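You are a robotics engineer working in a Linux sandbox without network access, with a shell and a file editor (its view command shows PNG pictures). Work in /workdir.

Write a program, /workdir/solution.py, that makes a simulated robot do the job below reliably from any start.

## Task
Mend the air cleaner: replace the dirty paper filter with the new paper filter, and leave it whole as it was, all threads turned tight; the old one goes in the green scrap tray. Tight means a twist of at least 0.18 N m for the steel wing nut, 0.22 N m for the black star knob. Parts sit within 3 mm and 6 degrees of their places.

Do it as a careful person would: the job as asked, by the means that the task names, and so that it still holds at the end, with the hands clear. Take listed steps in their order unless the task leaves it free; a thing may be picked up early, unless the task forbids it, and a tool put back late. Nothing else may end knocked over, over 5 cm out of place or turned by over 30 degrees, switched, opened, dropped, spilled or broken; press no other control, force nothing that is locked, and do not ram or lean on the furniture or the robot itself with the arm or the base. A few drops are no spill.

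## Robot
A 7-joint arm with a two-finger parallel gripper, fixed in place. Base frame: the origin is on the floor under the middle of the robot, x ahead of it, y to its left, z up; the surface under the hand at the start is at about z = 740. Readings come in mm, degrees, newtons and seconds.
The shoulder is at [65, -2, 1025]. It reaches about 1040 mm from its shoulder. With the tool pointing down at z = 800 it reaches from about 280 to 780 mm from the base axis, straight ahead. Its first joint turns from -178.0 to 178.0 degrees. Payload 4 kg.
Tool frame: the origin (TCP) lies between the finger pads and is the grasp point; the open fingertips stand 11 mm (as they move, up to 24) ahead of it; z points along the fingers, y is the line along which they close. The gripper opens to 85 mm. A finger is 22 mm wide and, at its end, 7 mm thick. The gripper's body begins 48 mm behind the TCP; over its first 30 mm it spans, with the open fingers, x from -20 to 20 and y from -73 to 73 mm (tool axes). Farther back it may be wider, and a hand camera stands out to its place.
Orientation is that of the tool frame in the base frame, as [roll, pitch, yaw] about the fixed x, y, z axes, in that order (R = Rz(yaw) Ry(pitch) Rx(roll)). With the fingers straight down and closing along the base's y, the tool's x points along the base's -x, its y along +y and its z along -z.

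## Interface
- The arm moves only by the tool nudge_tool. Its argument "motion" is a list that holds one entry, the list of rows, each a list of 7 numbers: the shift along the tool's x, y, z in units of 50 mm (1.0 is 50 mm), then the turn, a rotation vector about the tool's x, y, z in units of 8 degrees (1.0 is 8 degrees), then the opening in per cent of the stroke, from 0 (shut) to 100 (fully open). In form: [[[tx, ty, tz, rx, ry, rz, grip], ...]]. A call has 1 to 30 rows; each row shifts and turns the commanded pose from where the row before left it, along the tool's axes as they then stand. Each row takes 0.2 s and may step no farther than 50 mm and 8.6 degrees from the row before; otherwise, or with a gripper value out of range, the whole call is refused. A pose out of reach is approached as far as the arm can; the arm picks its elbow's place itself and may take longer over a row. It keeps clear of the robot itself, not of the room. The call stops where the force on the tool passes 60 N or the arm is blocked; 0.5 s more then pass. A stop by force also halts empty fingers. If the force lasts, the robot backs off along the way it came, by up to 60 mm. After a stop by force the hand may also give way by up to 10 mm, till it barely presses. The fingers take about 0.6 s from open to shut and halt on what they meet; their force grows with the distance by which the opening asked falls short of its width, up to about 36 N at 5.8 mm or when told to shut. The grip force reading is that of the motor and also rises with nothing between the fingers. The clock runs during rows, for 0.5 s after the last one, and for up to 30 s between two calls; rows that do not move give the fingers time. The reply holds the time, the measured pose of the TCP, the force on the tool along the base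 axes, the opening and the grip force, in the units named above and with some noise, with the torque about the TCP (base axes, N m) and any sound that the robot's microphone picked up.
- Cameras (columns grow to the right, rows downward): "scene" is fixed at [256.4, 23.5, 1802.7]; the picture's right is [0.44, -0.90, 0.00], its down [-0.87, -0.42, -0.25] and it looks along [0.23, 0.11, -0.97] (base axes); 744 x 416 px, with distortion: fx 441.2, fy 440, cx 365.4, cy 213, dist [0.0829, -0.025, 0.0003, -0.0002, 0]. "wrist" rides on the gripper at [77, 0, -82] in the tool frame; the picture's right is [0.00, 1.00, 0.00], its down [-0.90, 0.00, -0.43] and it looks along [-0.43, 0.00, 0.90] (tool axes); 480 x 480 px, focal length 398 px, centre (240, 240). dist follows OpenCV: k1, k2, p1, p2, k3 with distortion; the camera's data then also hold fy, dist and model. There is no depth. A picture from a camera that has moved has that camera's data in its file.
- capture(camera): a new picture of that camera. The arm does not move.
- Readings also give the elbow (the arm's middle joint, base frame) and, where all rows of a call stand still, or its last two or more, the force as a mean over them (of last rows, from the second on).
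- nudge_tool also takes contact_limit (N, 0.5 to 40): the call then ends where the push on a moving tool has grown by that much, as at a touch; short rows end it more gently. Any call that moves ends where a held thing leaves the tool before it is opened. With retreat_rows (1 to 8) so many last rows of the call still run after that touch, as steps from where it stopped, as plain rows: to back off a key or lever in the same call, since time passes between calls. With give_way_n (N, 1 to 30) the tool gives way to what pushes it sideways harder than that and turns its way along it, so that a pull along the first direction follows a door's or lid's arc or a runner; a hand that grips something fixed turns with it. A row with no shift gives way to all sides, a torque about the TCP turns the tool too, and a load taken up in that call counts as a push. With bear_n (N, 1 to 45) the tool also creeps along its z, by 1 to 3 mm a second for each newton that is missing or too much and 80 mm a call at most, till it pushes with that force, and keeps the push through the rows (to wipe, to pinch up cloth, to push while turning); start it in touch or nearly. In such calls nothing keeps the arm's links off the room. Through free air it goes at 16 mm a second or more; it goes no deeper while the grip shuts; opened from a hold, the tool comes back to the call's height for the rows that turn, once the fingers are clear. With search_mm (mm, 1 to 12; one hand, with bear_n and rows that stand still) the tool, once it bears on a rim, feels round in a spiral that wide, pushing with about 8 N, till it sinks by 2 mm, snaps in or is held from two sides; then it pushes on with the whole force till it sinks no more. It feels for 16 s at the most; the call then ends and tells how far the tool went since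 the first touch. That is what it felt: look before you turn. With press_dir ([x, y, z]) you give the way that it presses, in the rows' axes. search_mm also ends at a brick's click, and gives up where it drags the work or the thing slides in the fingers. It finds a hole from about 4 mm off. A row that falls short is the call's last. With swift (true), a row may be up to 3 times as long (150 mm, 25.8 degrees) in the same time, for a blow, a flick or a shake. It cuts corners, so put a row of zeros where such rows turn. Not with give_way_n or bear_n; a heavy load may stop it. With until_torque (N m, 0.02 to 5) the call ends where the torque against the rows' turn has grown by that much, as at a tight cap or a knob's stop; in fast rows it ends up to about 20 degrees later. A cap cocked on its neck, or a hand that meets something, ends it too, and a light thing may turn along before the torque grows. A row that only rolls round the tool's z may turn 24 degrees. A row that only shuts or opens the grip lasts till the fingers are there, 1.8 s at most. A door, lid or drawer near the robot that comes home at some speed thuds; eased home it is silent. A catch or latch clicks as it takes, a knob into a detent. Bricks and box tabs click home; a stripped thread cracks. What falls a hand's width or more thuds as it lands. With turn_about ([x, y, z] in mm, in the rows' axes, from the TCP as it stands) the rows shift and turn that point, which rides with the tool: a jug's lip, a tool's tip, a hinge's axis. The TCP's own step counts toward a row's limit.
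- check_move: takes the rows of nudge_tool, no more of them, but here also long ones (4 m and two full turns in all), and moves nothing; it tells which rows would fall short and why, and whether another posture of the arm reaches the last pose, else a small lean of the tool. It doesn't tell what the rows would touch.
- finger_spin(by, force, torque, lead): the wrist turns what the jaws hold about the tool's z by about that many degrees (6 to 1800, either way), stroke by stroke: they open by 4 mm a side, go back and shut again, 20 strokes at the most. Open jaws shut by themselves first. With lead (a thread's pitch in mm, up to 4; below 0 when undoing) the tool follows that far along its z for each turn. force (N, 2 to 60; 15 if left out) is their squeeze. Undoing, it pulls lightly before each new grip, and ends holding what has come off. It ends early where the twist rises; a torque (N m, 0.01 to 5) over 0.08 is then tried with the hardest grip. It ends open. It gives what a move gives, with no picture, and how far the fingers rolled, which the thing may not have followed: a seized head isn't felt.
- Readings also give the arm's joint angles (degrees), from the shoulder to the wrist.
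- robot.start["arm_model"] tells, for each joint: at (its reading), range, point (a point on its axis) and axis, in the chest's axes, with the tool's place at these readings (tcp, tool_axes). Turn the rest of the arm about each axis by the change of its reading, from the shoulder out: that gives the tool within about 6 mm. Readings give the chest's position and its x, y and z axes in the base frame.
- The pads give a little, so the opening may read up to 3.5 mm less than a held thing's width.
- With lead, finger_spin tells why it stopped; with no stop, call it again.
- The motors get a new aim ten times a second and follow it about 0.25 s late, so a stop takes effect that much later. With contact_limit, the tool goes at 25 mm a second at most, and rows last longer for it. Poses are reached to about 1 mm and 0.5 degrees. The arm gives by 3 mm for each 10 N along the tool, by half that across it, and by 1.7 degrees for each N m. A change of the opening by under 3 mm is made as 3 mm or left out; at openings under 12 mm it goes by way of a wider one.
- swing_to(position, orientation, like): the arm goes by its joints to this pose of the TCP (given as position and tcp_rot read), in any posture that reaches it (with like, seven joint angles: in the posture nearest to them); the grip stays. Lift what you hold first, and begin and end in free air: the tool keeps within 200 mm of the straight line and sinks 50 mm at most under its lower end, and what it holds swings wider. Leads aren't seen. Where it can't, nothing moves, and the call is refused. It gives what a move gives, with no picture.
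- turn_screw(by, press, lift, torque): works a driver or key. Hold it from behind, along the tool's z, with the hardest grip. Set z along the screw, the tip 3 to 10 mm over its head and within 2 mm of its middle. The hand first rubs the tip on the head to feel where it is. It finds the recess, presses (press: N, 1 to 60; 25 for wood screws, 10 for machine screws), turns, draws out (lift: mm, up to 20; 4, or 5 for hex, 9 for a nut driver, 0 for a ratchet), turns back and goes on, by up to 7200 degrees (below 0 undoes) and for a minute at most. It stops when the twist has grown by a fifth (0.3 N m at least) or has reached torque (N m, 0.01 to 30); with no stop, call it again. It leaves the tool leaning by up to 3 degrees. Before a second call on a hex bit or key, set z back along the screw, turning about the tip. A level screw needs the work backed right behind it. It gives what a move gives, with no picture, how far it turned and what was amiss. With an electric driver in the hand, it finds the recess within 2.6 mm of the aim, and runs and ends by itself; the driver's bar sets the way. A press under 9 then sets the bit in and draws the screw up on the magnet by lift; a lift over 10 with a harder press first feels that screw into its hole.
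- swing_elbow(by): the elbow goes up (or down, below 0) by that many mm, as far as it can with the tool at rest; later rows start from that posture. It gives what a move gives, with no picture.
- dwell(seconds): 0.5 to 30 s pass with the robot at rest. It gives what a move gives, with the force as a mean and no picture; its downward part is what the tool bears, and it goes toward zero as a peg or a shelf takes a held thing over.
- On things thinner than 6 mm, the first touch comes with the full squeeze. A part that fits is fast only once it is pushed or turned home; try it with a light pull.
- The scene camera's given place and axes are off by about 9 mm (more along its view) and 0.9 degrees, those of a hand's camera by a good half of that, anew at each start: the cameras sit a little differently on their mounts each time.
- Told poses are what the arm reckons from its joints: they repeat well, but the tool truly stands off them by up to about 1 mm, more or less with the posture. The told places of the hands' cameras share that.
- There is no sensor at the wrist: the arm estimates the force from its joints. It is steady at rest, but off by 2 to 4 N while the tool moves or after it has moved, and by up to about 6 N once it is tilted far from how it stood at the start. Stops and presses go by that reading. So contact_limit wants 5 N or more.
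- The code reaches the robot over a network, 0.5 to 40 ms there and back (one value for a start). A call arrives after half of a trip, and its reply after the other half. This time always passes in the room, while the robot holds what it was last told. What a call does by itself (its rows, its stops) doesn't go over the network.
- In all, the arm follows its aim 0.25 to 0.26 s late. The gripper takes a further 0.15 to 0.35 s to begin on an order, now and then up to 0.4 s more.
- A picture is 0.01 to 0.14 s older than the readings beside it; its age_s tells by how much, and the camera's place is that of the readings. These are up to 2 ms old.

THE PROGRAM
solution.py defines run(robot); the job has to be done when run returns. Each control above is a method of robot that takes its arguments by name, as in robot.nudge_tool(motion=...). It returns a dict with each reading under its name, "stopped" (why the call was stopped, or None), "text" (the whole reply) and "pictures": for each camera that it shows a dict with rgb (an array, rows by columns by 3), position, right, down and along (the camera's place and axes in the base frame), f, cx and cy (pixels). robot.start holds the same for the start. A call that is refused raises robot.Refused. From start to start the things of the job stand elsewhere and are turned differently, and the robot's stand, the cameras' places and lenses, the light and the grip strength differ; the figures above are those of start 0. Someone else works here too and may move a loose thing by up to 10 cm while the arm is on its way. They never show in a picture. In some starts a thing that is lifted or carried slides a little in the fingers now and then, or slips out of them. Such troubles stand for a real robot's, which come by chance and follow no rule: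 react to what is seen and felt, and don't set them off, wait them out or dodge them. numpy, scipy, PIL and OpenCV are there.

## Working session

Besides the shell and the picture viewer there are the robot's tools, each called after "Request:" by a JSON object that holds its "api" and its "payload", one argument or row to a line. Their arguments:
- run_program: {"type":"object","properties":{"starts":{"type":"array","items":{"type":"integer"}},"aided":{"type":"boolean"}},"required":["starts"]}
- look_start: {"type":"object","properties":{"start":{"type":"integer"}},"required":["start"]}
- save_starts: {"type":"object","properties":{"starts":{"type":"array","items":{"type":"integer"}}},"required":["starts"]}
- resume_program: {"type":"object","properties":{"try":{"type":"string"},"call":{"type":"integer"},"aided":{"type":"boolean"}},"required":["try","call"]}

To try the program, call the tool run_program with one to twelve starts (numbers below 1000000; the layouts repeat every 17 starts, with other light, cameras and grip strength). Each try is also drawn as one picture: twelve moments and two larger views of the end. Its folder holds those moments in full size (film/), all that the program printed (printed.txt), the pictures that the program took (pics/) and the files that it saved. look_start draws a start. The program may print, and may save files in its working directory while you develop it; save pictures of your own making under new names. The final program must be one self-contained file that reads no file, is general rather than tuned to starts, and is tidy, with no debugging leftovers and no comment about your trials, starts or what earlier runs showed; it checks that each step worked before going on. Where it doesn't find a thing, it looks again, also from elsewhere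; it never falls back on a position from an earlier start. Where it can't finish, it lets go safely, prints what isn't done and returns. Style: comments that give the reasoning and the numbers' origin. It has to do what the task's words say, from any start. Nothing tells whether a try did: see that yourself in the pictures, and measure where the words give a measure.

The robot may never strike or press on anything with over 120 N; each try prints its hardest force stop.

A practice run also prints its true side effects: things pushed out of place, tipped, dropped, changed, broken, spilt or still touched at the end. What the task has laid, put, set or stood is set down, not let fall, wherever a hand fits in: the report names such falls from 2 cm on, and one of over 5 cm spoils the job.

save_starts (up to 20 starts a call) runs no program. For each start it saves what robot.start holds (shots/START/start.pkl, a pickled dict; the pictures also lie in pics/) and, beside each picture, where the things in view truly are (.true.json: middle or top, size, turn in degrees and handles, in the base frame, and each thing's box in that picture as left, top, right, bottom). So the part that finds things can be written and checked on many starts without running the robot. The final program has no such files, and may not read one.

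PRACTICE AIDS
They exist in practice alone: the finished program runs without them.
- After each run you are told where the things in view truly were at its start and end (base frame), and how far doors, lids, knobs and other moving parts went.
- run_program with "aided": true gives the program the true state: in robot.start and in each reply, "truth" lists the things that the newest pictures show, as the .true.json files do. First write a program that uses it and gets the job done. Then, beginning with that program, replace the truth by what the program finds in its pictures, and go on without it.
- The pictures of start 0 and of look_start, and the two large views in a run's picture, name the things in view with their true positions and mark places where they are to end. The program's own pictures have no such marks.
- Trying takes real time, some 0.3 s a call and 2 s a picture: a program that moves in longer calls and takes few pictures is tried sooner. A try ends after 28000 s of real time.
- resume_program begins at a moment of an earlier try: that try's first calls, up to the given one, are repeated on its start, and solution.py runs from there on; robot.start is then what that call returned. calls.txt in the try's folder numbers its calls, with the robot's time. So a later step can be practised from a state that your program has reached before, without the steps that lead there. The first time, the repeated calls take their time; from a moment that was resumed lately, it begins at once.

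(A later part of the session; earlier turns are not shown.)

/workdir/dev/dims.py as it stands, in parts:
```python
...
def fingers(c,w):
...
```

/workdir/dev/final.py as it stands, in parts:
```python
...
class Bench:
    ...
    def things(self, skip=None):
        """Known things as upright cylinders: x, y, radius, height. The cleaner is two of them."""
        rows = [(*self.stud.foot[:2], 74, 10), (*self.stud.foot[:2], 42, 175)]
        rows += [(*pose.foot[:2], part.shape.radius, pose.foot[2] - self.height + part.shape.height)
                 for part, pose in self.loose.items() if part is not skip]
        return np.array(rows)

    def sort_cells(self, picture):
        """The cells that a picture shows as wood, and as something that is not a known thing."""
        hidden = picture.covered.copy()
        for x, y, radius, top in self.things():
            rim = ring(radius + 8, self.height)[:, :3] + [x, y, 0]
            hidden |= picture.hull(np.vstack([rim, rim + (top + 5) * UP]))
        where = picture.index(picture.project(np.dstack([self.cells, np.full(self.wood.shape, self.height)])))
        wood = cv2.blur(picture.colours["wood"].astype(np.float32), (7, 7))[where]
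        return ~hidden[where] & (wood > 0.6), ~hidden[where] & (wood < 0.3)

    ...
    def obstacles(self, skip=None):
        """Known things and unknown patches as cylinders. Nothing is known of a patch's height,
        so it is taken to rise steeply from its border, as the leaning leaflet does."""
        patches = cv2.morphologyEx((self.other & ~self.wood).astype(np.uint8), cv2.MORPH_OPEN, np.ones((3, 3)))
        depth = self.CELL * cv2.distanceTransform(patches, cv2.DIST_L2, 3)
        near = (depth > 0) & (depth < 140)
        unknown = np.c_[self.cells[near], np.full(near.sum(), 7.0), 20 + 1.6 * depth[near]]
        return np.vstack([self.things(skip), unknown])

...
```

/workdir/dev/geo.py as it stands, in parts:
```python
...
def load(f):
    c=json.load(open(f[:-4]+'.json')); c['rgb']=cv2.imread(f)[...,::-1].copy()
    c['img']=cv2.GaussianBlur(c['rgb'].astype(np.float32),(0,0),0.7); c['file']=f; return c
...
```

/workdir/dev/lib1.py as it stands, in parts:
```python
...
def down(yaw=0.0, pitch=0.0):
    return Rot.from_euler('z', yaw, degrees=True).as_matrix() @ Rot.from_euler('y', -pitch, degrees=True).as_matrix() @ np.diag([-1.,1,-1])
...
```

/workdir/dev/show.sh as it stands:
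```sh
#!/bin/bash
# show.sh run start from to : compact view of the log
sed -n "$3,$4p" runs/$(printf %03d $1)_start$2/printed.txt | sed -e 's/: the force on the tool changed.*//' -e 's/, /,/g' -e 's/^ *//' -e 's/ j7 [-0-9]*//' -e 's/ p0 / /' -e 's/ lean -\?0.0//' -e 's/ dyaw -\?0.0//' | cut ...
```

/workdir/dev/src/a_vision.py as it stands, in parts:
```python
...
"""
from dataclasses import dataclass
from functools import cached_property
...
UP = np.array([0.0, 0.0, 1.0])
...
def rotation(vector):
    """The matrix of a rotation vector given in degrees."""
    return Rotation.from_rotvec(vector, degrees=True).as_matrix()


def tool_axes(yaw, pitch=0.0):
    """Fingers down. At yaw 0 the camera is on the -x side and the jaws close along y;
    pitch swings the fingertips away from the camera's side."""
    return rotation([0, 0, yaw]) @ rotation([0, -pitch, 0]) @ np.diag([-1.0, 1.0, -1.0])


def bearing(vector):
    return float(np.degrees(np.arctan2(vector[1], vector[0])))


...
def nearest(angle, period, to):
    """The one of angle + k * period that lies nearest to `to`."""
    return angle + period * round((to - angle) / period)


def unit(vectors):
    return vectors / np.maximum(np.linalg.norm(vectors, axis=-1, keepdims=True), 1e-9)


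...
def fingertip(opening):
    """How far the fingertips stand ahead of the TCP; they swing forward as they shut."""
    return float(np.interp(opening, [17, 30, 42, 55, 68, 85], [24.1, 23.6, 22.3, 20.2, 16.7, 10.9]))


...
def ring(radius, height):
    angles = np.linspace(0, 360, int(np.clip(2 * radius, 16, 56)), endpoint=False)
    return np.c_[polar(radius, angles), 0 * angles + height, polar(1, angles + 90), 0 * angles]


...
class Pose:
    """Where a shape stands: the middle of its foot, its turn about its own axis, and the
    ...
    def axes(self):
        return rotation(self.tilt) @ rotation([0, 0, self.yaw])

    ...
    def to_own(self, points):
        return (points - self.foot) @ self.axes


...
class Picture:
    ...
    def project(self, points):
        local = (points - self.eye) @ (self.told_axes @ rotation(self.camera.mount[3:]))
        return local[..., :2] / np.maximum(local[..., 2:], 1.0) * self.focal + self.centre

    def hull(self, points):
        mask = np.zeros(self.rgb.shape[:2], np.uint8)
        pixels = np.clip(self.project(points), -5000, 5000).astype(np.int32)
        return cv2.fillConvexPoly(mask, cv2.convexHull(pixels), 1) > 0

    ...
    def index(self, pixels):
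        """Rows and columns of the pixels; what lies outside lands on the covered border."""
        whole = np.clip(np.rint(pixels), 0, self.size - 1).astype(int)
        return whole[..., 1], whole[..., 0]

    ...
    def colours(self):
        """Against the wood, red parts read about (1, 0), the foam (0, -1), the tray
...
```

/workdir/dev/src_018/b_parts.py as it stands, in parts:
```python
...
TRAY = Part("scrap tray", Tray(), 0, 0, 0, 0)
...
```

```bash
cd /workdir; n=$(grep -n "EXP insert" runs/019_start8/printed.txt | head -1 | cut -d: -f1); dev/show.sh 19 8 $n $((n+330)) | grep -v "^> inspect\|choose_hand\|^< close_on\|^> close_on\|^> sink\|^< sink\|^> locate" | awk '/EXP insert/{c=0} {c++; if(c==1||(c>12&&c<30))print}' | cut -c1-150
```

```text
EXP insert 52.5 55.5
< inspect [-3.23,0.21,2.31,-1.41,0.65,0.0]
#102 inspected
. [541.8,341.2,966.9] y-150.0 e [0.1,-0.1,0.5] -0.1 F [-1.2,0.7,-1.3] Tz -0.04 w 54.1 1.4 H[0.5,-0.6,26.9] t0 y-72.0 n7 
. [549.8,110.2,966.7] y-167.4 e [-0.3,0.4,0.3] -0.0 F [-1.1,-0.1,-1.0] Tz 0.08 w 54.1 1.2 H[0.3,-0.7,26.7] t0 y-89.0 n10 
. [550.3,109.7,903.5] y-167.4 e [0.2,-0.1,-0.3] -0.0 F [-2.2,-1.2,0.2] Tz -0.05 w 54.1 1.3 H[0.7,-0.2,27.5] t0 y-89.0 n4 
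. [550.1,110.0,901.2] y-167.4 e [0.0,0.2,0.4] -0.0 F [-2.0,-1.2,0.2] Tz -0.08 w 54.1 0.9 H[-0.1,-0.1,27.2] t0 y-89.0 n2 co=6.0 
. [549.9,109.7,897.9] y-167.4 e [-0.2,-0.1,0.1] -0.0 F [-1.8,-1.1,0.1] Tz 0.03 w 54.1 1.3 H[0.2,-0.4,26.9] t0 y-89.0 n2 co=6.0 
. [550.2,109.9,894.6] y-167.4 e [0.1,0.1,-0.2] -0.0 F [-2.5,-0.5,0.1] Tz -0.03 w 54.1 0.8 H[0.8,-0.0,27.6] t1 y-89.0 n2 co=6.0 
. [550.5,109.8,891.9] y-167.4 e [0.4,-0.0,0.1] -0.0 F [-2.6,0.1,0.6] Tz -0.01 w 54.1 0.7 H[0.5,-0.2,27.9] t1 y-89.0 n2 co=6.0 
. [550.2,110.0,888.6] y-167.4 e [0.1,0.2,-0.2] -0.0 F [-2.3,0.7,0.5] Tz -0.03 w 54.4 1.0 H[-0.2,-0.1,28.6] t1 y-89.0 n2 co=6.0 
. [550.5,110.2,886.3] y-167.4 e [0.4,0.4,0.5] -0.0 F [-2.1,1.0,0.4] Tz -0.15 w 54.1 1.6 H[0.4,0.2,28.3] t1 y-90.0 n2 co=6.0 
. [550.3,109.8,882.3] y-167.4 e [0.2,-0.0,-0.5] -0.0 F [-1.5,0.7,0.2] Tz -0.06 w 54.1 1.3 H[-0.2,-0.4,28.3] t1 y-90.0 n2 co=6.0 
. [550.8,110.2,879.8] y-167.4 e [0.7,0.4,-0.0] -0.0 F [-1.3,0.3,0.4] Tz -0.14 w 54.1 2.0 H[0.2,0.1,27.8] t1 y-90.0 n2 co=6.0 
. [550.0,110.1,877.1] y-167.4 e [-0.1,0.3,0.3] -0.0 F [-0.9,0.8,0.5] Tz -0.06 w 54.1 1.0 H[-0.0,-0.0,28.1] t1 y-90.0 n2 co=6.0 
. [550.3,109.9,874.1] y-167.4 e [0.2,0.1,0.3] -0.0 F [-1.4,0.7,0.6] Tz -0.04 w 54.1 1.3 H[-0.3,-0.3,28.1] t1 y-90.0 n2 co=6.0 
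. [550.3,110.1,871.0] y-167.4 e [0.2,0.3,0.2] -0.0 F [-1.2,0.3,0.1] Tz -0.01 w 54.1 1.5 H[-0.3,-0.1,28.0] t1 y-90.0 n2 co=6.0 
. [550.4,110.0,867.6] y-167.4 e [0.3,0.2,-0.2] -0.0 F [-0.8,0.1,0.0] Tz 0.05 w 54.1 1.5 H[0.6,0.0,28.6] t1 y-90.0 n2 co=6.0 
EXP insert 52.5 54
< inspect [-1.69,0.49,0.95,-0.66,0.71,0.0]
#115 inspected
. [540.2,340.3,966.8] y-142.3 e [-0.1,0.2,0.4] -0.1 F [-1.2,0.4,-1.8] Tz 0.21 w 52.0 1.1 H[-0.3,0.0,27.8] t0 y-68.0 n7 
. [550.7,109.9,966.5] y-167.4 e [0.2,-0.0,0.1] 0.1 F [-1.3,0.6,-0.3] Tz -0.15 w 52.0 1.8 H[0.3,-0.0,27.5] t0 y-93.0 n10 
. [550.4,110.1,904.1] y-167.4 e [-0.1,0.2,0.3] 0.2 F [-0.9,0.3,-0.2] Tz 0.04 w 52.0 2.1 H[0.6,0.2,28.1] t0 y-93.0 n4 
. [550.5,110.1,901.3] y-167.4 e [0.0,0.2,0.5] 0.2 F [-1.2,0.0,-0.3] Tz 0.1 w 52.0 1.7 H[0.5,0.2,27.3] t0 y-93.0 n2 co=6.0 
. [550.4,109.9,898.1] y-167.4 e [-0.1,-0.0,0.3] 0.2 F [-1.4,-0.4,-0.2] Tz 0.07 w 52.0 1.7 H[0.7,-0.0,28.1] t0 y-93.0 n2 co=6.0 
. [551.1,110.1,895.4] y-167.4 e [0.6,0.2,0.6] 0.2 F [-0.9,0.0,0.4] Tz 0.13 w 52.4 3.1 H[-0.1,0.0,26.4] t1 y-92.0 n2 co=6.0 
. [550.5,110.4,891.6] y-167.4 e [0.0,0.5,-0.2] 0.2 F [-1.2,-0.5,0.2] Tz 0.1 w 55.6 11.1 H[-0.3,-0.7,25.6] t1 y-92.0 n2 co=6.0 
. [550.5,110.4,889.3] y-167.4 e [0.0,0.5,0.5] 0.2 F [-1.1,-0.3,0.3] Tz 0.13 w 55.9 8.4 H[-0.3,-0.7,26.3] t1 y-92.0 n2 co=6.0 
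. [550.5,110.2,886.1] y-167.4 e [0.0,0.3,0.3] 0.2 F [-1.4,-0.2,0.0] Tz 0.18 w 55.9 8.3 H[-0.3,-0.9,25.1] t1 y-92.0 n2 co=6.0 
. [550.4,110.4,882.9] y-167.4 e [-0.1,0.5,0.1] 0.2 F [-1.3,-0.3,0.1] Tz 0.1 w 55.9 9.0 H[-0.2,-0.7,25.9] t1 y-92.0 n2 co=6.0 
. [550.6,110.5,879.6] y-167.4 e [0.1,0.6,-0.2] 0.2 F [-1.6,-0.4,-0.1] Tz 0.13 w 55.9 8.2 H[0.5,-0.4,25.6] t1 y-92.0 n2 co=6.0 
. [550.4,109.3,877.2] y-167.4 e [-0.1,-0.6,0.4] 0.2 F [-1.9,0.0,-0.4] Tz 0.13 w 55.9 8.2 H[-0.2,-0.8,26.2] t1 y-92.0 n2 co=6.0 
. [550.2,110.3,873.8] y-167.4 e [-0.3,0.4,-0.0] 0.2 F [-1.9,-0.7,0.1] Tz 0.09 w 55.9 8.3 H[0.0,-0.8,25.8] t1 y-92.0 n2 co=6.0 
. [550.4,110.4,870.5] y-167.4 e [-0.1,0.5,-0.3] 0.2 F [-1.5,-0.3,0.5] Tz 0.13 w 55.9 8.3 H[0.8,-0.5,25.5] t1 y-92.0 n2 co=6.0 
. [550.6,110.3,868.3] y-167.4 e [0.1,0.4,0.5] 0.2 F [-1.7,-0.7,0.5] Tz 0.16 w 55.9 8.2 H[-0.4,-0.9,25.3] t1 y-92.0 n2 co=6.0 
EXP insert 52.5 52
< inspect [-0.08,0.34,0.59,0.42,0.46,0.0]
#128 inspected
. [540.9,339.5,967.1] y-142.3 e [0.2,-0.3,0.6] 0.1 F [-1.2,-0.5,-1.9] Tz 0.02 w 52.4 1.5 H[0.4,-0.4,26.1] t0 y-69.0 n7 
. [551.3,109.8,967.4] y-167.4 e [0.4,-0.2,0.9] -0.0 F [-1.3,0.8,-1.5] Tz -0.2 w 52.4 1.1 H[-0.2,-0.3,26.4] t0 y-94.0 n10 
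. [551.3,110.3,904.0] y-167.4 e [0.4,0.3,0.1] -0.0 F [-1.4,-0.1,0.9] Tz -0.04 w 52.4 1.0 H[-0.4,0.1,26.0] t0 y-94.0 n4 
. [550.8,110.2,900.7] y-167.4 e [-0.1,0.2,-0.2] -0.0 F [-1.3,0.1,0.9] Tz -0.02 w 52.4 1.7 H[0.2,0.1,25.7] t0 y-94.0 n2 co=6.0 
. [550.9,110.0,898.3] y-167.4 e [0.0,0.0,0.4] -0.0 F [-1.4,-0.3,0.8] Tz 0.05 w 52.4 1.3 H[0.1,-0.1,26.3] t0 y-94.0 n2 co=6.0 
. [551.2,110.2,894.9] y-167.4 e [0.3,0.2,-0.0] -0.0 F [-2.0,-0.2,0.4] Tz -0.01 w 53.6 3.0 H[-0.2,0.1,25.9] t0 y-93.0 n2 co=6.0 
. [551.0,110.1,891.9] y-167.4 e [0.1,0.1,-0.0] -0.0 F [-2.1,-0.1,0.7] Tz -0.04 w 56.4 14.9 H[-0.0,0.0,25.9] t0 y-93.0 n2 co=6.0 
. [551.0,110.2,888.5] y-167.4 e [0.1,0.2,-0.4] -0.0 F [-2.1,0.0,1.2] Tz -0.01 w 56.4 14.1 H[0.0,0.1,25.5] t0 y-93.0 n2 co=6.0 
. [551.2,110.3,886.5] y-167.4 e [0.3,0.3,0.6] -0.0 F [-1.7,-0.2,0.6] Tz -0.01 w 56.4 14.9 H[-0.3,0.2,25.5] t0 y-93.0 n2 co=6.0 
. [551.2,110.4,883.0] y-167.4 e [0.3,0.4,0.1] -0.0 F [-2.0,-0.3,0.2] Tz -0.09 w 56.4 14.2 H[-0.2,0.3,26.0] t0 y-93.0 n2 co=6.0 
. [551.2,110.1,879.5] y-167.4 e [0.3,0.1,-0.4] -0.0 F [-2.1,-0.2,0.7] Tz -0.09 w 56.4 14.4 H[-0.2,-0.0,25.5] t0 y-93.0 n2 co=6.0 
. [551.2,110.3,877.1] y-167.4 e [0.3,0.3,0.2] -0.0 F [-2.0,-0.4,1.0] Tz -0.12 w 56.4 14.1 H[-0.2,0.2,25.1] t0 y-93.0 n2 co=6.0 
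. [551.0,110.2,874.4] y-167.4 e [0.1,0.2,0.5] -0.0 F [-2.4,-0.3,0.7] Tz -0.12 w 56.4 14.2 H[0.0,0.1,25.4] t0 y-93.0 n2 co=6.0 
. [551.1,110.2,871.0] y-167.4 e [0.2,0.2,0.1] -0.0 F [-2.1,0.2,0.4] Tz -0.03 w 56.4 14.1 H[-0.1,0.1,25.0] t0 y-93.0 n2 co=6.0 
. [551.3,110.3,868.0] y-167.4 e [0.4,0.3,0.1] -0.0 F [-2.0,-0.1,0.7] Tz -0.06 w 56.4 14.0 H[-0.4,0.1,26.0] t0 y-93.0 n2 co=6.0 
EXP insert 52.5 50
. [540.9,340.0,792.4] y-142.3 e [0.2,0.3,0.6] -0.2 F [-1.5,0.3,1.6] Tz -0.08 w 50.3 2.1  n1 
< inspect [0.04,-0.71,0.22,0.27,0.4,0.0]
#141 inspected
. [540.9,339.7,967.0] y-142.3 e [0.2,-0.0,-0.0] -0.1 F [-0.9,0.1,-1.5] Tz -0.06 w 50.3 1.2 H[0.4,-0.2,27.0] t0 y-68.0 n8 
. [549.8,109.7,967.0] y-167.4 e [-0.4,-0.1,-0.0] 0.1 F [-1.6,0.9,-0.7] Tz -0.06 w 50.3 2.1 H[0.2,-0.2,27.0] t0 y-93.0 n10 
. [550.6,110.2,904.6] y-167.4 e [0.4,0.4,0.2] 0.2 F [-1.4,-0.9,0.0] Tz -0.12 w 50.3 1.7 H[0.3,0.3,26.6] t0 y-93.0 n4 
. [550.5,110.3,901.4] y-167.4 e [0.3,0.5,-0.0] 0.2 F [-1.6,-0.6,-0.5] Tz -0.1 w 50.3 1.5 H[0.4,0.4,26.4] t0 y-93.0 n2 co=6.0 
. [550.2,110.2,898.3] y-167.4 e [0.0,0.4,-0.1] 0.2 F [-1.9,-0.4,-0.2] Tz -0.1 w 50.3 1.5 H[0.7,0.4,27.3] t0 y-93.0 n2 co=6.0 
. [550.6,110.3,895.9] y-167.4 e [0.4,0.5,0.5] 0.2 F [-2.1,0.2,0.2] Tz -0.12 w 54.4 11.6 H[0.3,0.4,25.9] t0 y-93.0 n2 co=6.0 
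. [550.7,110.3,892.0] y-167.4 e [0.5,0.5,-0.4] 0.2 F [-1.9,0.6,0.3] Tz -0.09 w 55.9 23.9 H[0.4,-0.6,26.0] t0 y-93.0 n2 co=6.0 
. [550.6,110.3,889.9] y-167.4 e [0.4,0.5,0.5] 0.2 F [-2.3,0.9,0.1] Tz -0.04 w 55.9 21.0 H[0.3,0.4,25.9] t0 y-93.0 n2 co=6.0 
. [550.7,110.1,886.4] y-167.4 e [0.5,0.3,-0.0] 0.2 F [-1.1,0.8,0.1] Tz 0.0 w 55.9 21.4 H[0.3,0.2,25.4] t0 y-93.0 n2 co=6.0 
. [550.8,110.2,883.1] y-167.4 e [0.6,0.4,-0.3] 0.1 F [-1.6,0.6,0.2] Tz 0.02 w 55.9 21.5 H[0.2,0.2,25.1] t0 y-93.0 n2 co=6.0 
. [550.7,110.3,880.2] y-167.4 e [0.5,0.5,-0.2] 0.1 F [-1.1,0.4,0.2] Tz 0.05 w 55.9 20.9 H[0.2,0.4,26.2] t0 y-93.0 n2 co=6.0 
. [550.7,110.3,877.7] y-167.4 e [0.5,0.5,0.3] 0.1 F [-0.7,0.0,0.7] Tz 0.0 w 55.9 21.5 H[0.2,0.4,25.7] t0 y-93.0 n2 co=6.0 
. [550.6,110.2,874.4] y-167.4 e [0.4,0.4,-0.0] 0.1 F [-0.5,0.2,0.6] Tz 0.02 w 55.9 20.9 H[0.3,0.3,26.4] t0 y-93.0 n2 co=6.0 
. [550.8,110.1,871.8] y-167.4 e [0.6,0.3,0.4] 0.1 F [-0.4,0.4,0.7] Tz -0.02 w 55.9 21.7 H[0.4,-0.8,25.8] t0 y-93.0 n2 co=6.0 
```

```bash
cd /workdir; for s in 0 3 7; do f=runs/018_start$s/printed.txt; n=$(grep -n "> take_off foam" $f | head -1 | cut -d: -f1); sed -n "$n,$((n+42))p" $f | grep "^ *\. " | grep "H\[" | sed -e 's/^ *//' -e 's/ y-.*Tz [-0-9.]*//' -e 's/j7 [-0-9]*//' | cut -c1-100; echo; done; for f in runs/01[678]_start*/printed.txt; do awk '/> screw_on/{s=1} /> tighten/{s=0} s&&/< is_caught/{printf "%s ", $3} END{print ""}' $f; done | sort | uniq -c; grep -h -o "the torque grew.*" runs/018_start0/calls.txt | head -2; python - <<'E'
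import pickle,glob
seen=set()
for f in glob.glob('/workdir/runs/018_*/log.pkl'):
    for p in pickle.load(open(f,'rb'))['pics']:
        s=p.get('stopped')
        if s:
            import re
            k=re.sub(r'\d+','N',s)
            if k not in seen: seen.add(k); print(s)
E
```

```text
. [549.6, 210.0, 856.4] w 57.7 14.1  H[0.4, 0.2, 36.4] t0 y-90.0 n1 
. [549.6, 210.0, 970.8] w 57.7 13.7  H[0.4, 0.2, 36.8] t0 y-90.0 n77 co=6.0 
. [549.7, 210.0, 977.0] w 57.7 13.1  H[0.2, 0.1, 37.0] t0 y-90.0 n1 
. [610.1, -29.9, 977.5] w 57.7 13.2  H[-0.2, 0.1, 36.5] t0 y-116.0 n10 
. [609.9, -30.1, 817.6] w 57.7 13.5  H[-0.0, -0.2, 36.6] t0 y-116.0 n7 
. [610.4, -30.1, 802.2] w 57.7 13.9  H[-0.5, -0.1, 36.2] t0 y-116.0 n16 co=6.0 
. [610.3, -30.0, 802.2] w 57.7 13.6  H[-0.4, 0.0, 36.2] t0 y-116.0 n1 
. [610.3, -30.0, 802.2] w 75.9 0.1  H[-0.4, 0.0, 36.2] t0 y-116.0 n1 

. [549.6, 160.4, 856.1] w 56.9 12.4  H[0.4, 0.5, 36.1] t0 y-90.0 n1 
. [549.8, 159.7, 970.8] w 55.9 10.0  H[0.3, -0.2, 35.8] t0 y-87.0 n77 co=6.0 
. [549.8, 159.4, 976.9] w 55.9 10.5  H[0.4, -0.5, 35.9] t0 y-87.0 n1 
. [450.0, 380.7, 977.0] w 55.9 10.3  H[0.1, -0.3, 36.0] t0 y-61.0 n10 
. [450.2, 380.6, 816.4] w 55.9 10.5  H[0.1, -0.3, 36.4] t0 y-61.0 n7 
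. [450.3, 380.3, 801.6] w 55.9 10.3  H[0.2, -0.6, 35.6] t0 y-61.0 n16 co=6.0 
. [450.3, 380.4, 801.6] w 55.9 9.9  H[0.1, -0.6, 35.6] t0 y-61.0 n1 
. [450.3, 380.4, 801.6] w 75.6 0.2  H[0.1, -0.6, 35.6] t0 y-61.0 n1 

. [551.7, 110.2, 856.4] w 56.4 10.1  H[-0.6, -0.0, 36.4] t0 y-90.0 n1 
. [551.0, 110.6, 971.4] w 56.4 10.2  H[-1.0, 0.3, 36.4] t0 y-90.0 n77 co=6.0 
. [550.8, 110.5, 977.3] w 56.4 11.2  H[-0.8, 0.2, 36.3] t0 y-90.0 n1 
. [621.4, -130.7, 977.6] w 56.4 10.3  H[-0.3, 0.4, 36.6] t0 y-116.0 n11 
. [621.0, -130.8, 817.9] w 56.4 10.5  H[-0.9, 0.4, 36.9] t0 y-116.0 n7 
. [621.2, -130.0, 802.4] w 56.4 10.7  H[-1.1, 0.3, 36.4] t0 y-116.0 n16 co=6.0 
. [621.1, -130.0, 802.4] w 56.4 10.7  H[-1.0, 0.2, 36.4] t0 y-116.0 n1 
. [621.1, -130.0, 802.3] w 76.0 0.0  H[-1.0, 0.2, 36.3] t0 y-116.0 n1 

     15 
      4 True True 
```

```bash
cd /workdir; cat > dev/src/c_arm.py <<'EOF'


# ---------------------------------------------------------------- the arm

class GiveUp(Exception):
    """The job cannot go on."""


class Mishap(Exception):
    """A step went wrong in a way that may be put right: it can be begun again."""


class Arm:
    """Moves in base coordinates. The rows of nudge_tool are steps from the commanded pose,
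    so that pose is kept here: `position`, `axes`, and the same as `yaw` and `pitch`."""
    STROKE = 85.3
    TOOL_LENGTH = 309.5     # wrist to TCP
    REACH = 726             # shoulder to wrist with the elbow still a little bent (735 straight)
    FOLDED = 300            # the same with the elbow near its stop

    def __init__(self, robot):
        self.robot, self.reading = robot, robot.start
        self.shoulder = np.array(robot.start["chest position"]) + [60, 0, 0]
        self.opening = robot.start["gripper_width"]
        self.held = None            # the width of the rigid thing that the fingers hold
        self.position, self.axes, self.yaw, self.pitch = self.tcp, self.tool, 0.0, 0.0
        self.adrift = False         # whether a stop has left the commanded turn uncertain

    @property
    def tcp(self):
        return np.array(self.reading["position"], float)

    @property
    def tool(self):
        return Rotation.from_euler("xyz", self.reading["tcp_rot"], degrees=True).as_matrix()

    @property
    def true_yaw(self):
        return nearest(bearing(self.tool[:, 1]) - 90, 360, self.yaw)

    @property
    def width(self):
        return self.reading["gripper_width"]

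    def at_height(self, z):
        return np.array([*self.position[:2], z])

    def easy_yaw(self, place):
        """The yaw that puts the last joint in the middle of its range: camera on the far side.
        The joint allows 160 degrees either way from there."""
        return bearing(place[:2] - self.shoulder[:2]) - 180

    def reaches(self, position, axes):
        """Pointing back at the robot by much over 30 degrees would fold the wrist into its stop."""
        span = np.linalg.norm(position - self.TOOL_LENGTH * axes[:, 2] - self.shoulder)
        return self.FOLDED < span < self.REACH and axes[:2, 2] @ unit((position - self.shoulder)[:2]) > -0.52

    def within_reach(self, position, yaw, pitch):
        """The position, drawn in toward the shoulder as far as need be."""
        span = position - self.TOOL_LENGTH * tool_axes(yaw, pitch)[:, 2] - self.shoulder
        return position - unit(span) * max(np.linalg.norm(span) - self.REACH, 0)

    def swing(self, position, yaw, pitch, joints):
        angles = Rotation.from_matrix(tool_axes(yaw, pitch)).as_euler("xyz", degrees=True)
        self.reading = self.robot.swing_to(position=position.tolist(), orientation=angles.tolist(), like=joints)
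        self.position, self.axes, self.yaw, self.pitch = position, tool_axes(yaw, pitch), yaw, pitch
        self.adrift = False

    def unfold(self, position):
        """Swing to a pose with the elbow up and the shoulder leaning forward. From the mirror
        posture, in which the arm may start, the first joint runs into its stop."""
        yaw = self.easy_yaw(position)
        self.swing(position, yaw, 0.0, [yaw + 180, 15, 0, 80, 0, 85, 0])

    def settle(self):
        """A degree of error in the commanded turn would send a long move 5 mm astray.
        A swing to where the arm already is makes that pose exact again."""
        if self.adrift:
            with suppress(self.robot.Refused):
                self.swing(self.position, self.yaw, self.pitch, list(self.reading["joint angles"]))

    def row(self, position, yaw, pitch):
        """The row that steps to a pose. The robot rounds rows to 0.1 mm and 0.01 degrees;
        doing so here lets the next row make up for it."""
        shift = np.round(self.axes.T @ (position - self.position), 1)
        turn = Rotation.from_matrix(self.axes.T @ tool_axes(yaw, pitch)).as_rotvec(degrees=True)
        if abs(turn[2]) > 8.5:      # only a pure roll may be that long
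            shift[:], turn[:2] = 0, 0
        elif np.linalg.norm(turn) > 8.5:
            turn = 8.5 * unit(turn)
        turn = np.round(turn, 2)
        self.position, self.axes = self.position + self.axes @ shift, self.axes @ rotation(turn)
        self.yaw, self.pitch = yaw, pitch
        return [*(shift / 50).tolist(), *(turn / 8).tolist(), 100 * self.opening / self.STROKE]

    def follow(self, poses, **limits):
        """Go through up to 30 poses (position, yaw, pitch), one row each. Gives the reason of a stop."""
        origin = self.position, self.axes, self.yaw, self.pitch
        try:
            self.reading = self.robot.nudge_tool(motion=[[self.row(*pose) for pose in poses]], **limits)
        except self.robot.Refused as refusal:
            self.position, self.axes, self.yaw, self.pitch = origin
            raise Mishap(f"a move was refused: {refusal}") from refusal
        stopped = self.reading["stopped"] or ""
        if stopped:
            self.take_stock(*origin)
        if self.held and (self.width < self.held - 6 or "left the tool" in stopped):
            raise Mishap("it slipped from the fingers")
        return stopped

    def take_stock(self, position, axes, yaw, pitch):
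        """After a stop the commanded pose lies on the rows' line, as far as the tool got,
        or, as the reply tells, at the measured pose."""
        on_line = "row's line" in self.reading["stopped"]
        line = unit(self.position - position)
        self.position = position + line * ((self.tcp - position) @ line) if on_line else self.tcp
        if not on_line or not np.allclose(axes, self.axes, atol=2e-3):
            self.yaw = nearest(self.true_yaw, 360, (yaw + self.yaw) / 2)
            if abs(pitch - self.pitch) > 0.01:
                self.pitch = float(np.degrees(np.arcsin(-self.tool[2, 0])))
            self.axes, self.adrift = self.tool, True

    def move(self, position=None, yaw=None, pitch=None, stride=40.0, sweep=8.0, **limits):
        """A straight move, in rows of at most `stride` mm and `sweep` degrees (0.2 s each).
        False if the arm was stopped. The nipped foam is held so lightly that it is often
        reported as having left the tool; such stops are passed over."""
        goal = np.array([*(self.position if position is None else position),
                         self.yaw if yaw is None else yaw, self.pitch if pitch is None else pitch])
        for _ in range(20):
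            here = np.array([*self.position, self.yaw, self.pitch])
            way = goal - here
            count = int(np.ceil(max(np.linalg.norm(way[:3]) / stride, np.linalg.norm(way[3:]) / sweep, 0.5)))
            steps = here + way * np.arange(1, count + 1)[:30, None] / count
            stopped = self.follow([(step[:3], step[3], step[4]) for step in steps], **limits)
            if not stopped and count <= 30:
                return True
            if stopped and "left the tool" not in stopped:
                break
        return False

    def go(self, position=None, yaw=None, pitch=None, stride=40.0):
        """A move through free air, which has to arrive."""
        if not self.move(position, yaw, pitch, stride):
            raise Mishap(f"the arm was {self.reading['stopped']}")

    def roll(self, yaw, sweep=13.0, **limits):
        """Turn about the upright tool's own axis. Faster rows would fling the elbow about."""
        return self.move(yaw=yaw, sweep=sweep, **limits)

    def feel(self, position, stride=1.5, pitch=None):
        """A slow move that ends at a touch of 6 N. A stop comes 0.25 s late and the arm is as
        stiff as 3.3 N/mm, so 1.5 mm rows add some 6 N more. True if nothing was met."""
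        return self.move(position, pitch=pitch, stride=stride, sweep=1.5, contact_limit=6.0)

    def probe(self, position, stride, pitch=None):
        """As feel(), but a touch counts only if a second try ends at the same place,
        since the force reading sometimes jumps in free air."""
        for _ in range(5):
            before = self.tcp
            if self.feel(position, stride, pitch):
                return True
            if np.linalg.norm(self.tcp - before) < 1.5:
                break
        return False

    def sink(self, position, stride=5.0):
        """A move down to where nothing should be in the way."""
        if not self.probe(position, stride):
            raise Mishap("something was in the hand's way")

    def relax(self):
        """Stop pushing down."""
        self.move(self.at_height(max(self.position[2], self.tcp[2])))

    def grip(self, opening):
        self.opening, self.held = float(min(opening, self.STROKE)), None
        self.move()
EOF
cat > dev/src/d_bench.py <<'EOF'


# ---------------------------------------------------------------- the bench

class Bench:
    """What is known of the work place: its height, the stud, where the parts are, and a map,
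    in 10 mm cells, of where bare wood or something unknown was seen."""
    CELL = 10

    def __init__(self, height):
        self.height = height
        self.stud = None            # the pose of the cleaner
        self.stacked = {}           # part -> pose, for parts on the stud
        self.loose = {}             # part -> pose, for parts that stand elsewhere
        x, y = np.meshgrid(np.arange(150, 1100, self.CELL), np.arange(-800, 800, self.CELL))
        self.cells = np.stack([x, y], -1).astype(float)
        self.wood = np.zeros(x.shape, bool)
        self.other = np.zeros(x.shape, bool)

    def on_stud(self, height):
        return self.stud.foot + height * UP

    def distance(self, place):
        return np.linalg.norm(self.cells - place[:2], axis=2)

    def stand(self, part, pose):
        """Enter a loose part. It accounts for whatever unknown thing was seen there."""
        self.loose[part] = pose
        self.other &= self.distance(pose.foot) > part.shape.radius + 30

    def stack(self, part, pose):
        """Enter a part on the stud, which centres it."""
        self.stacked[part] = Pose(self.on_stud(pose.foot[2] - self.height), pose.yaw)

    def in_tray(self, part):
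        """The tray's floor reaches 50 mm from its middle."""
        return part in self.loose and (abs(self.loose[TRAY].to_own(self.loose[part].foot)[:2]) < 45).all()

    def things(self, skip=None):
        """Known things as upright cylinders: x, y, radius, height. The cleaner is two of them."""
        rows = [(*self.stud.foot[:2], 74, 10), (*self.stud.foot[:2], 42, 175)]
        rows += [(*pose.foot[:2], part.shape.radius, pose.foot[2] - self.height + part.shape.height)
                 for part, pose in self.loose.items() if part is not skip]
        return np.array(rows)

    def sort_cells(self, picture):
        """The cells that a picture shows as wood, and as something that is not a known thing."""
        hidden = picture.covered.copy()
        for x, y, radius, top in self.things():
            rim = ring(radius + 8, self.height)[:, :3] + [x, y, 0]
            hidden |= picture.hull(np.vstack([rim, rim + (top + 5) * UP]))
        where = picture.index(picture.project(np.dstack([self.cells, np.full(self.wood.shape, self.height)])))
        wood = cv2.blur(picture.colours["wood"].astype(np.float32), (7, 7))[where]
        return ~hidden[where] & (wood > 0.6), ~hidden[where] & (wood < 0.3)

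    def note(self, picture):
        wood, other = self.sort_cells(picture)
        self.wood |= wood
        self.other |= other

    def still_free(self, picture, place, radius):
        """Whether the wood round a place is still bare. What has come there goes into the map."""
        taken = self.sort_cells(picture)[1] & self.wood
        if (taken & (self.distance(place) < radius)).sum() < 3:
            return True
        self.wood &= ~taken
        self.other |= taken
        return False

    def strays(self, picture):
        """The middles of patches in a picture that are new and no larger than a part."""
        new = self.sort_cells(picture)[1] & (self.wood | ~self.other)
        _, _, stats, middles = cv2.connectedComponentsWithStats(new.astype(np.uint8))
        return [np.array([*(self.cells[0, 0] + self.CELL * middle), self.height])
                for area, middle in zip(stats[1:, cv2.CC_STAT_AREA], middles[1:]) if area < 200]

    def obstacles(self, skip):
        """Known things and unknown patches as cylinders. Nothing is known of a patch's height,
        so it is taken to rise steeply from its border, as the leaning leaflet does."""
        patches = cv2.morphologyEx((self.other & ~self.wood).astype(np.uint8), cv2.MORPH_OPEN, np.ones((3, 3)))
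        depth = self.CELL * cv2.distanceTransform(patches, cv2.DIST_L2, 3)
        near = (depth > 0) & (depth < 140)
        unknown = np.c_[self.cells[near], np.full(near.sum(), 7.0), 20 + 1.6 * depth[near]]
        return np.vstack([self.things(skip), unknown])

    def clearance(self, obstacles, position, axes, opening):
        """The least gap round the hand, as a set of balls in the tool frame: fingertips, links,
        palm, camera and wrist. Only the fingertips may come close to the bench top."""
        balls = [(0, side * y, z, radius) for y, z, radius in (
            (opening / 2 + 3, fingertip(opening) - 10, 11), (opening / 2 + 10, -15, 14), (52, -55, 22))
            for side in (-1, 1)]
        balls = np.array(balls + [(0, 0, -70, 38), (77, 0, -82, 28), (45, 0, -100, 25), (60, 0, -185, 50),
                                  *((0, 0, z, 52) for z in (-130, -200, -260, -310))])
        x, y, z = (balls[:, :3] @ axes.T + position - self.height * UP).T[:, :, None]
        beside = np.maximum(np.hypot(x - obstacles[:, 0], y - obstacles[:, 1]) - obstacles[:, 2], 0)
        gaps = np.hypot(beside, np.maximum(z - obstacles[:, 3], 0)) - balls[:, 3:]
        return float(min(gaps.min(), (z - balls[:, 3:])[2:].min()))

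    def free_spots(self, part, shoulder):
        """Patches of bare wood near the cleaner, each with a cost, that leave the hand room
        on all sides and would still be in reach if the part were pushed 10 cm outward."""
        known = self.wood.copy()
        for x, y, radius, _ in self.things(part):
            known |= self.distance([x, y]) < radius + 40
        known = cv2.morphologyEx(known.astype(np.uint8), cv2.MORPH_CLOSE, np.ones((3, 3)))
        room = self.CELL * cv2.distanceTransform(known, cv2.DIST_L2, 3)
        for x, y, radius, top in self.things(part):
            # Beside a tall thing the gripper's body and the camera need room, else just the fingers.
            tall = max(top, part.shape.height) > 60
            room = np.minimum(room, self.distance([x, y]) - radius - (25 if tall else -5))
        out = self.distance(shoulder)
        usable = self.wood & (out > 290) & (out < 590) & (room > part.shape.radius + 25)
        cost = (self.distance(self.stud.foot) + 10 * np.maximum(part.shape.radius + 60 - room, 0))[usable]
        return [(np.array([*self.cells[usable][i], self.height]), cost[i]) for i in np.argsort(cost)[:160:4]]
EOF
sed -i 's/^from dataclasses import dataclass$/from contextlib import suppress\nfrom dataclasses import dataclass/' dev/src/a_vision.py; sed -n 12,24p dev/src/a_vision.py; grep -h -o "STOP in row.*" runs/018_start0/printed.txt | head -1; grep -l "row's line" runs/0*/printed.txt | head -3; grep -h -o "stopped in row[^']*'s line[^\"]\{0,80\}" runs/0*/printed.txt | head -2
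```

```text
Units are mm, degrees, N and N m. Heights of parts count from the bench top. The sizes
of the parts and fingers were measured in calibrated pictures of the wrist camera.
"""
from contextlib import suppress
from dataclasses import dataclass
from functools import cached_property

import cv2
import numpy as np
from scipy.spatial.transform import Rotation

UP = np.array([0.0, 0.0, 1.0])
STOP in row 13: the force on the tool changed by as much as was ask
runs/003_start0/printed.txt
stopped in row 24: the force on the tool changed by as much as was asked; the commanded pose now lies on the row's line, as far along as the tool got
stopped in row 24: the force on the tool changed by as much as was asked; the commanded pose now lies on the row's line, as far along as the tool got
```

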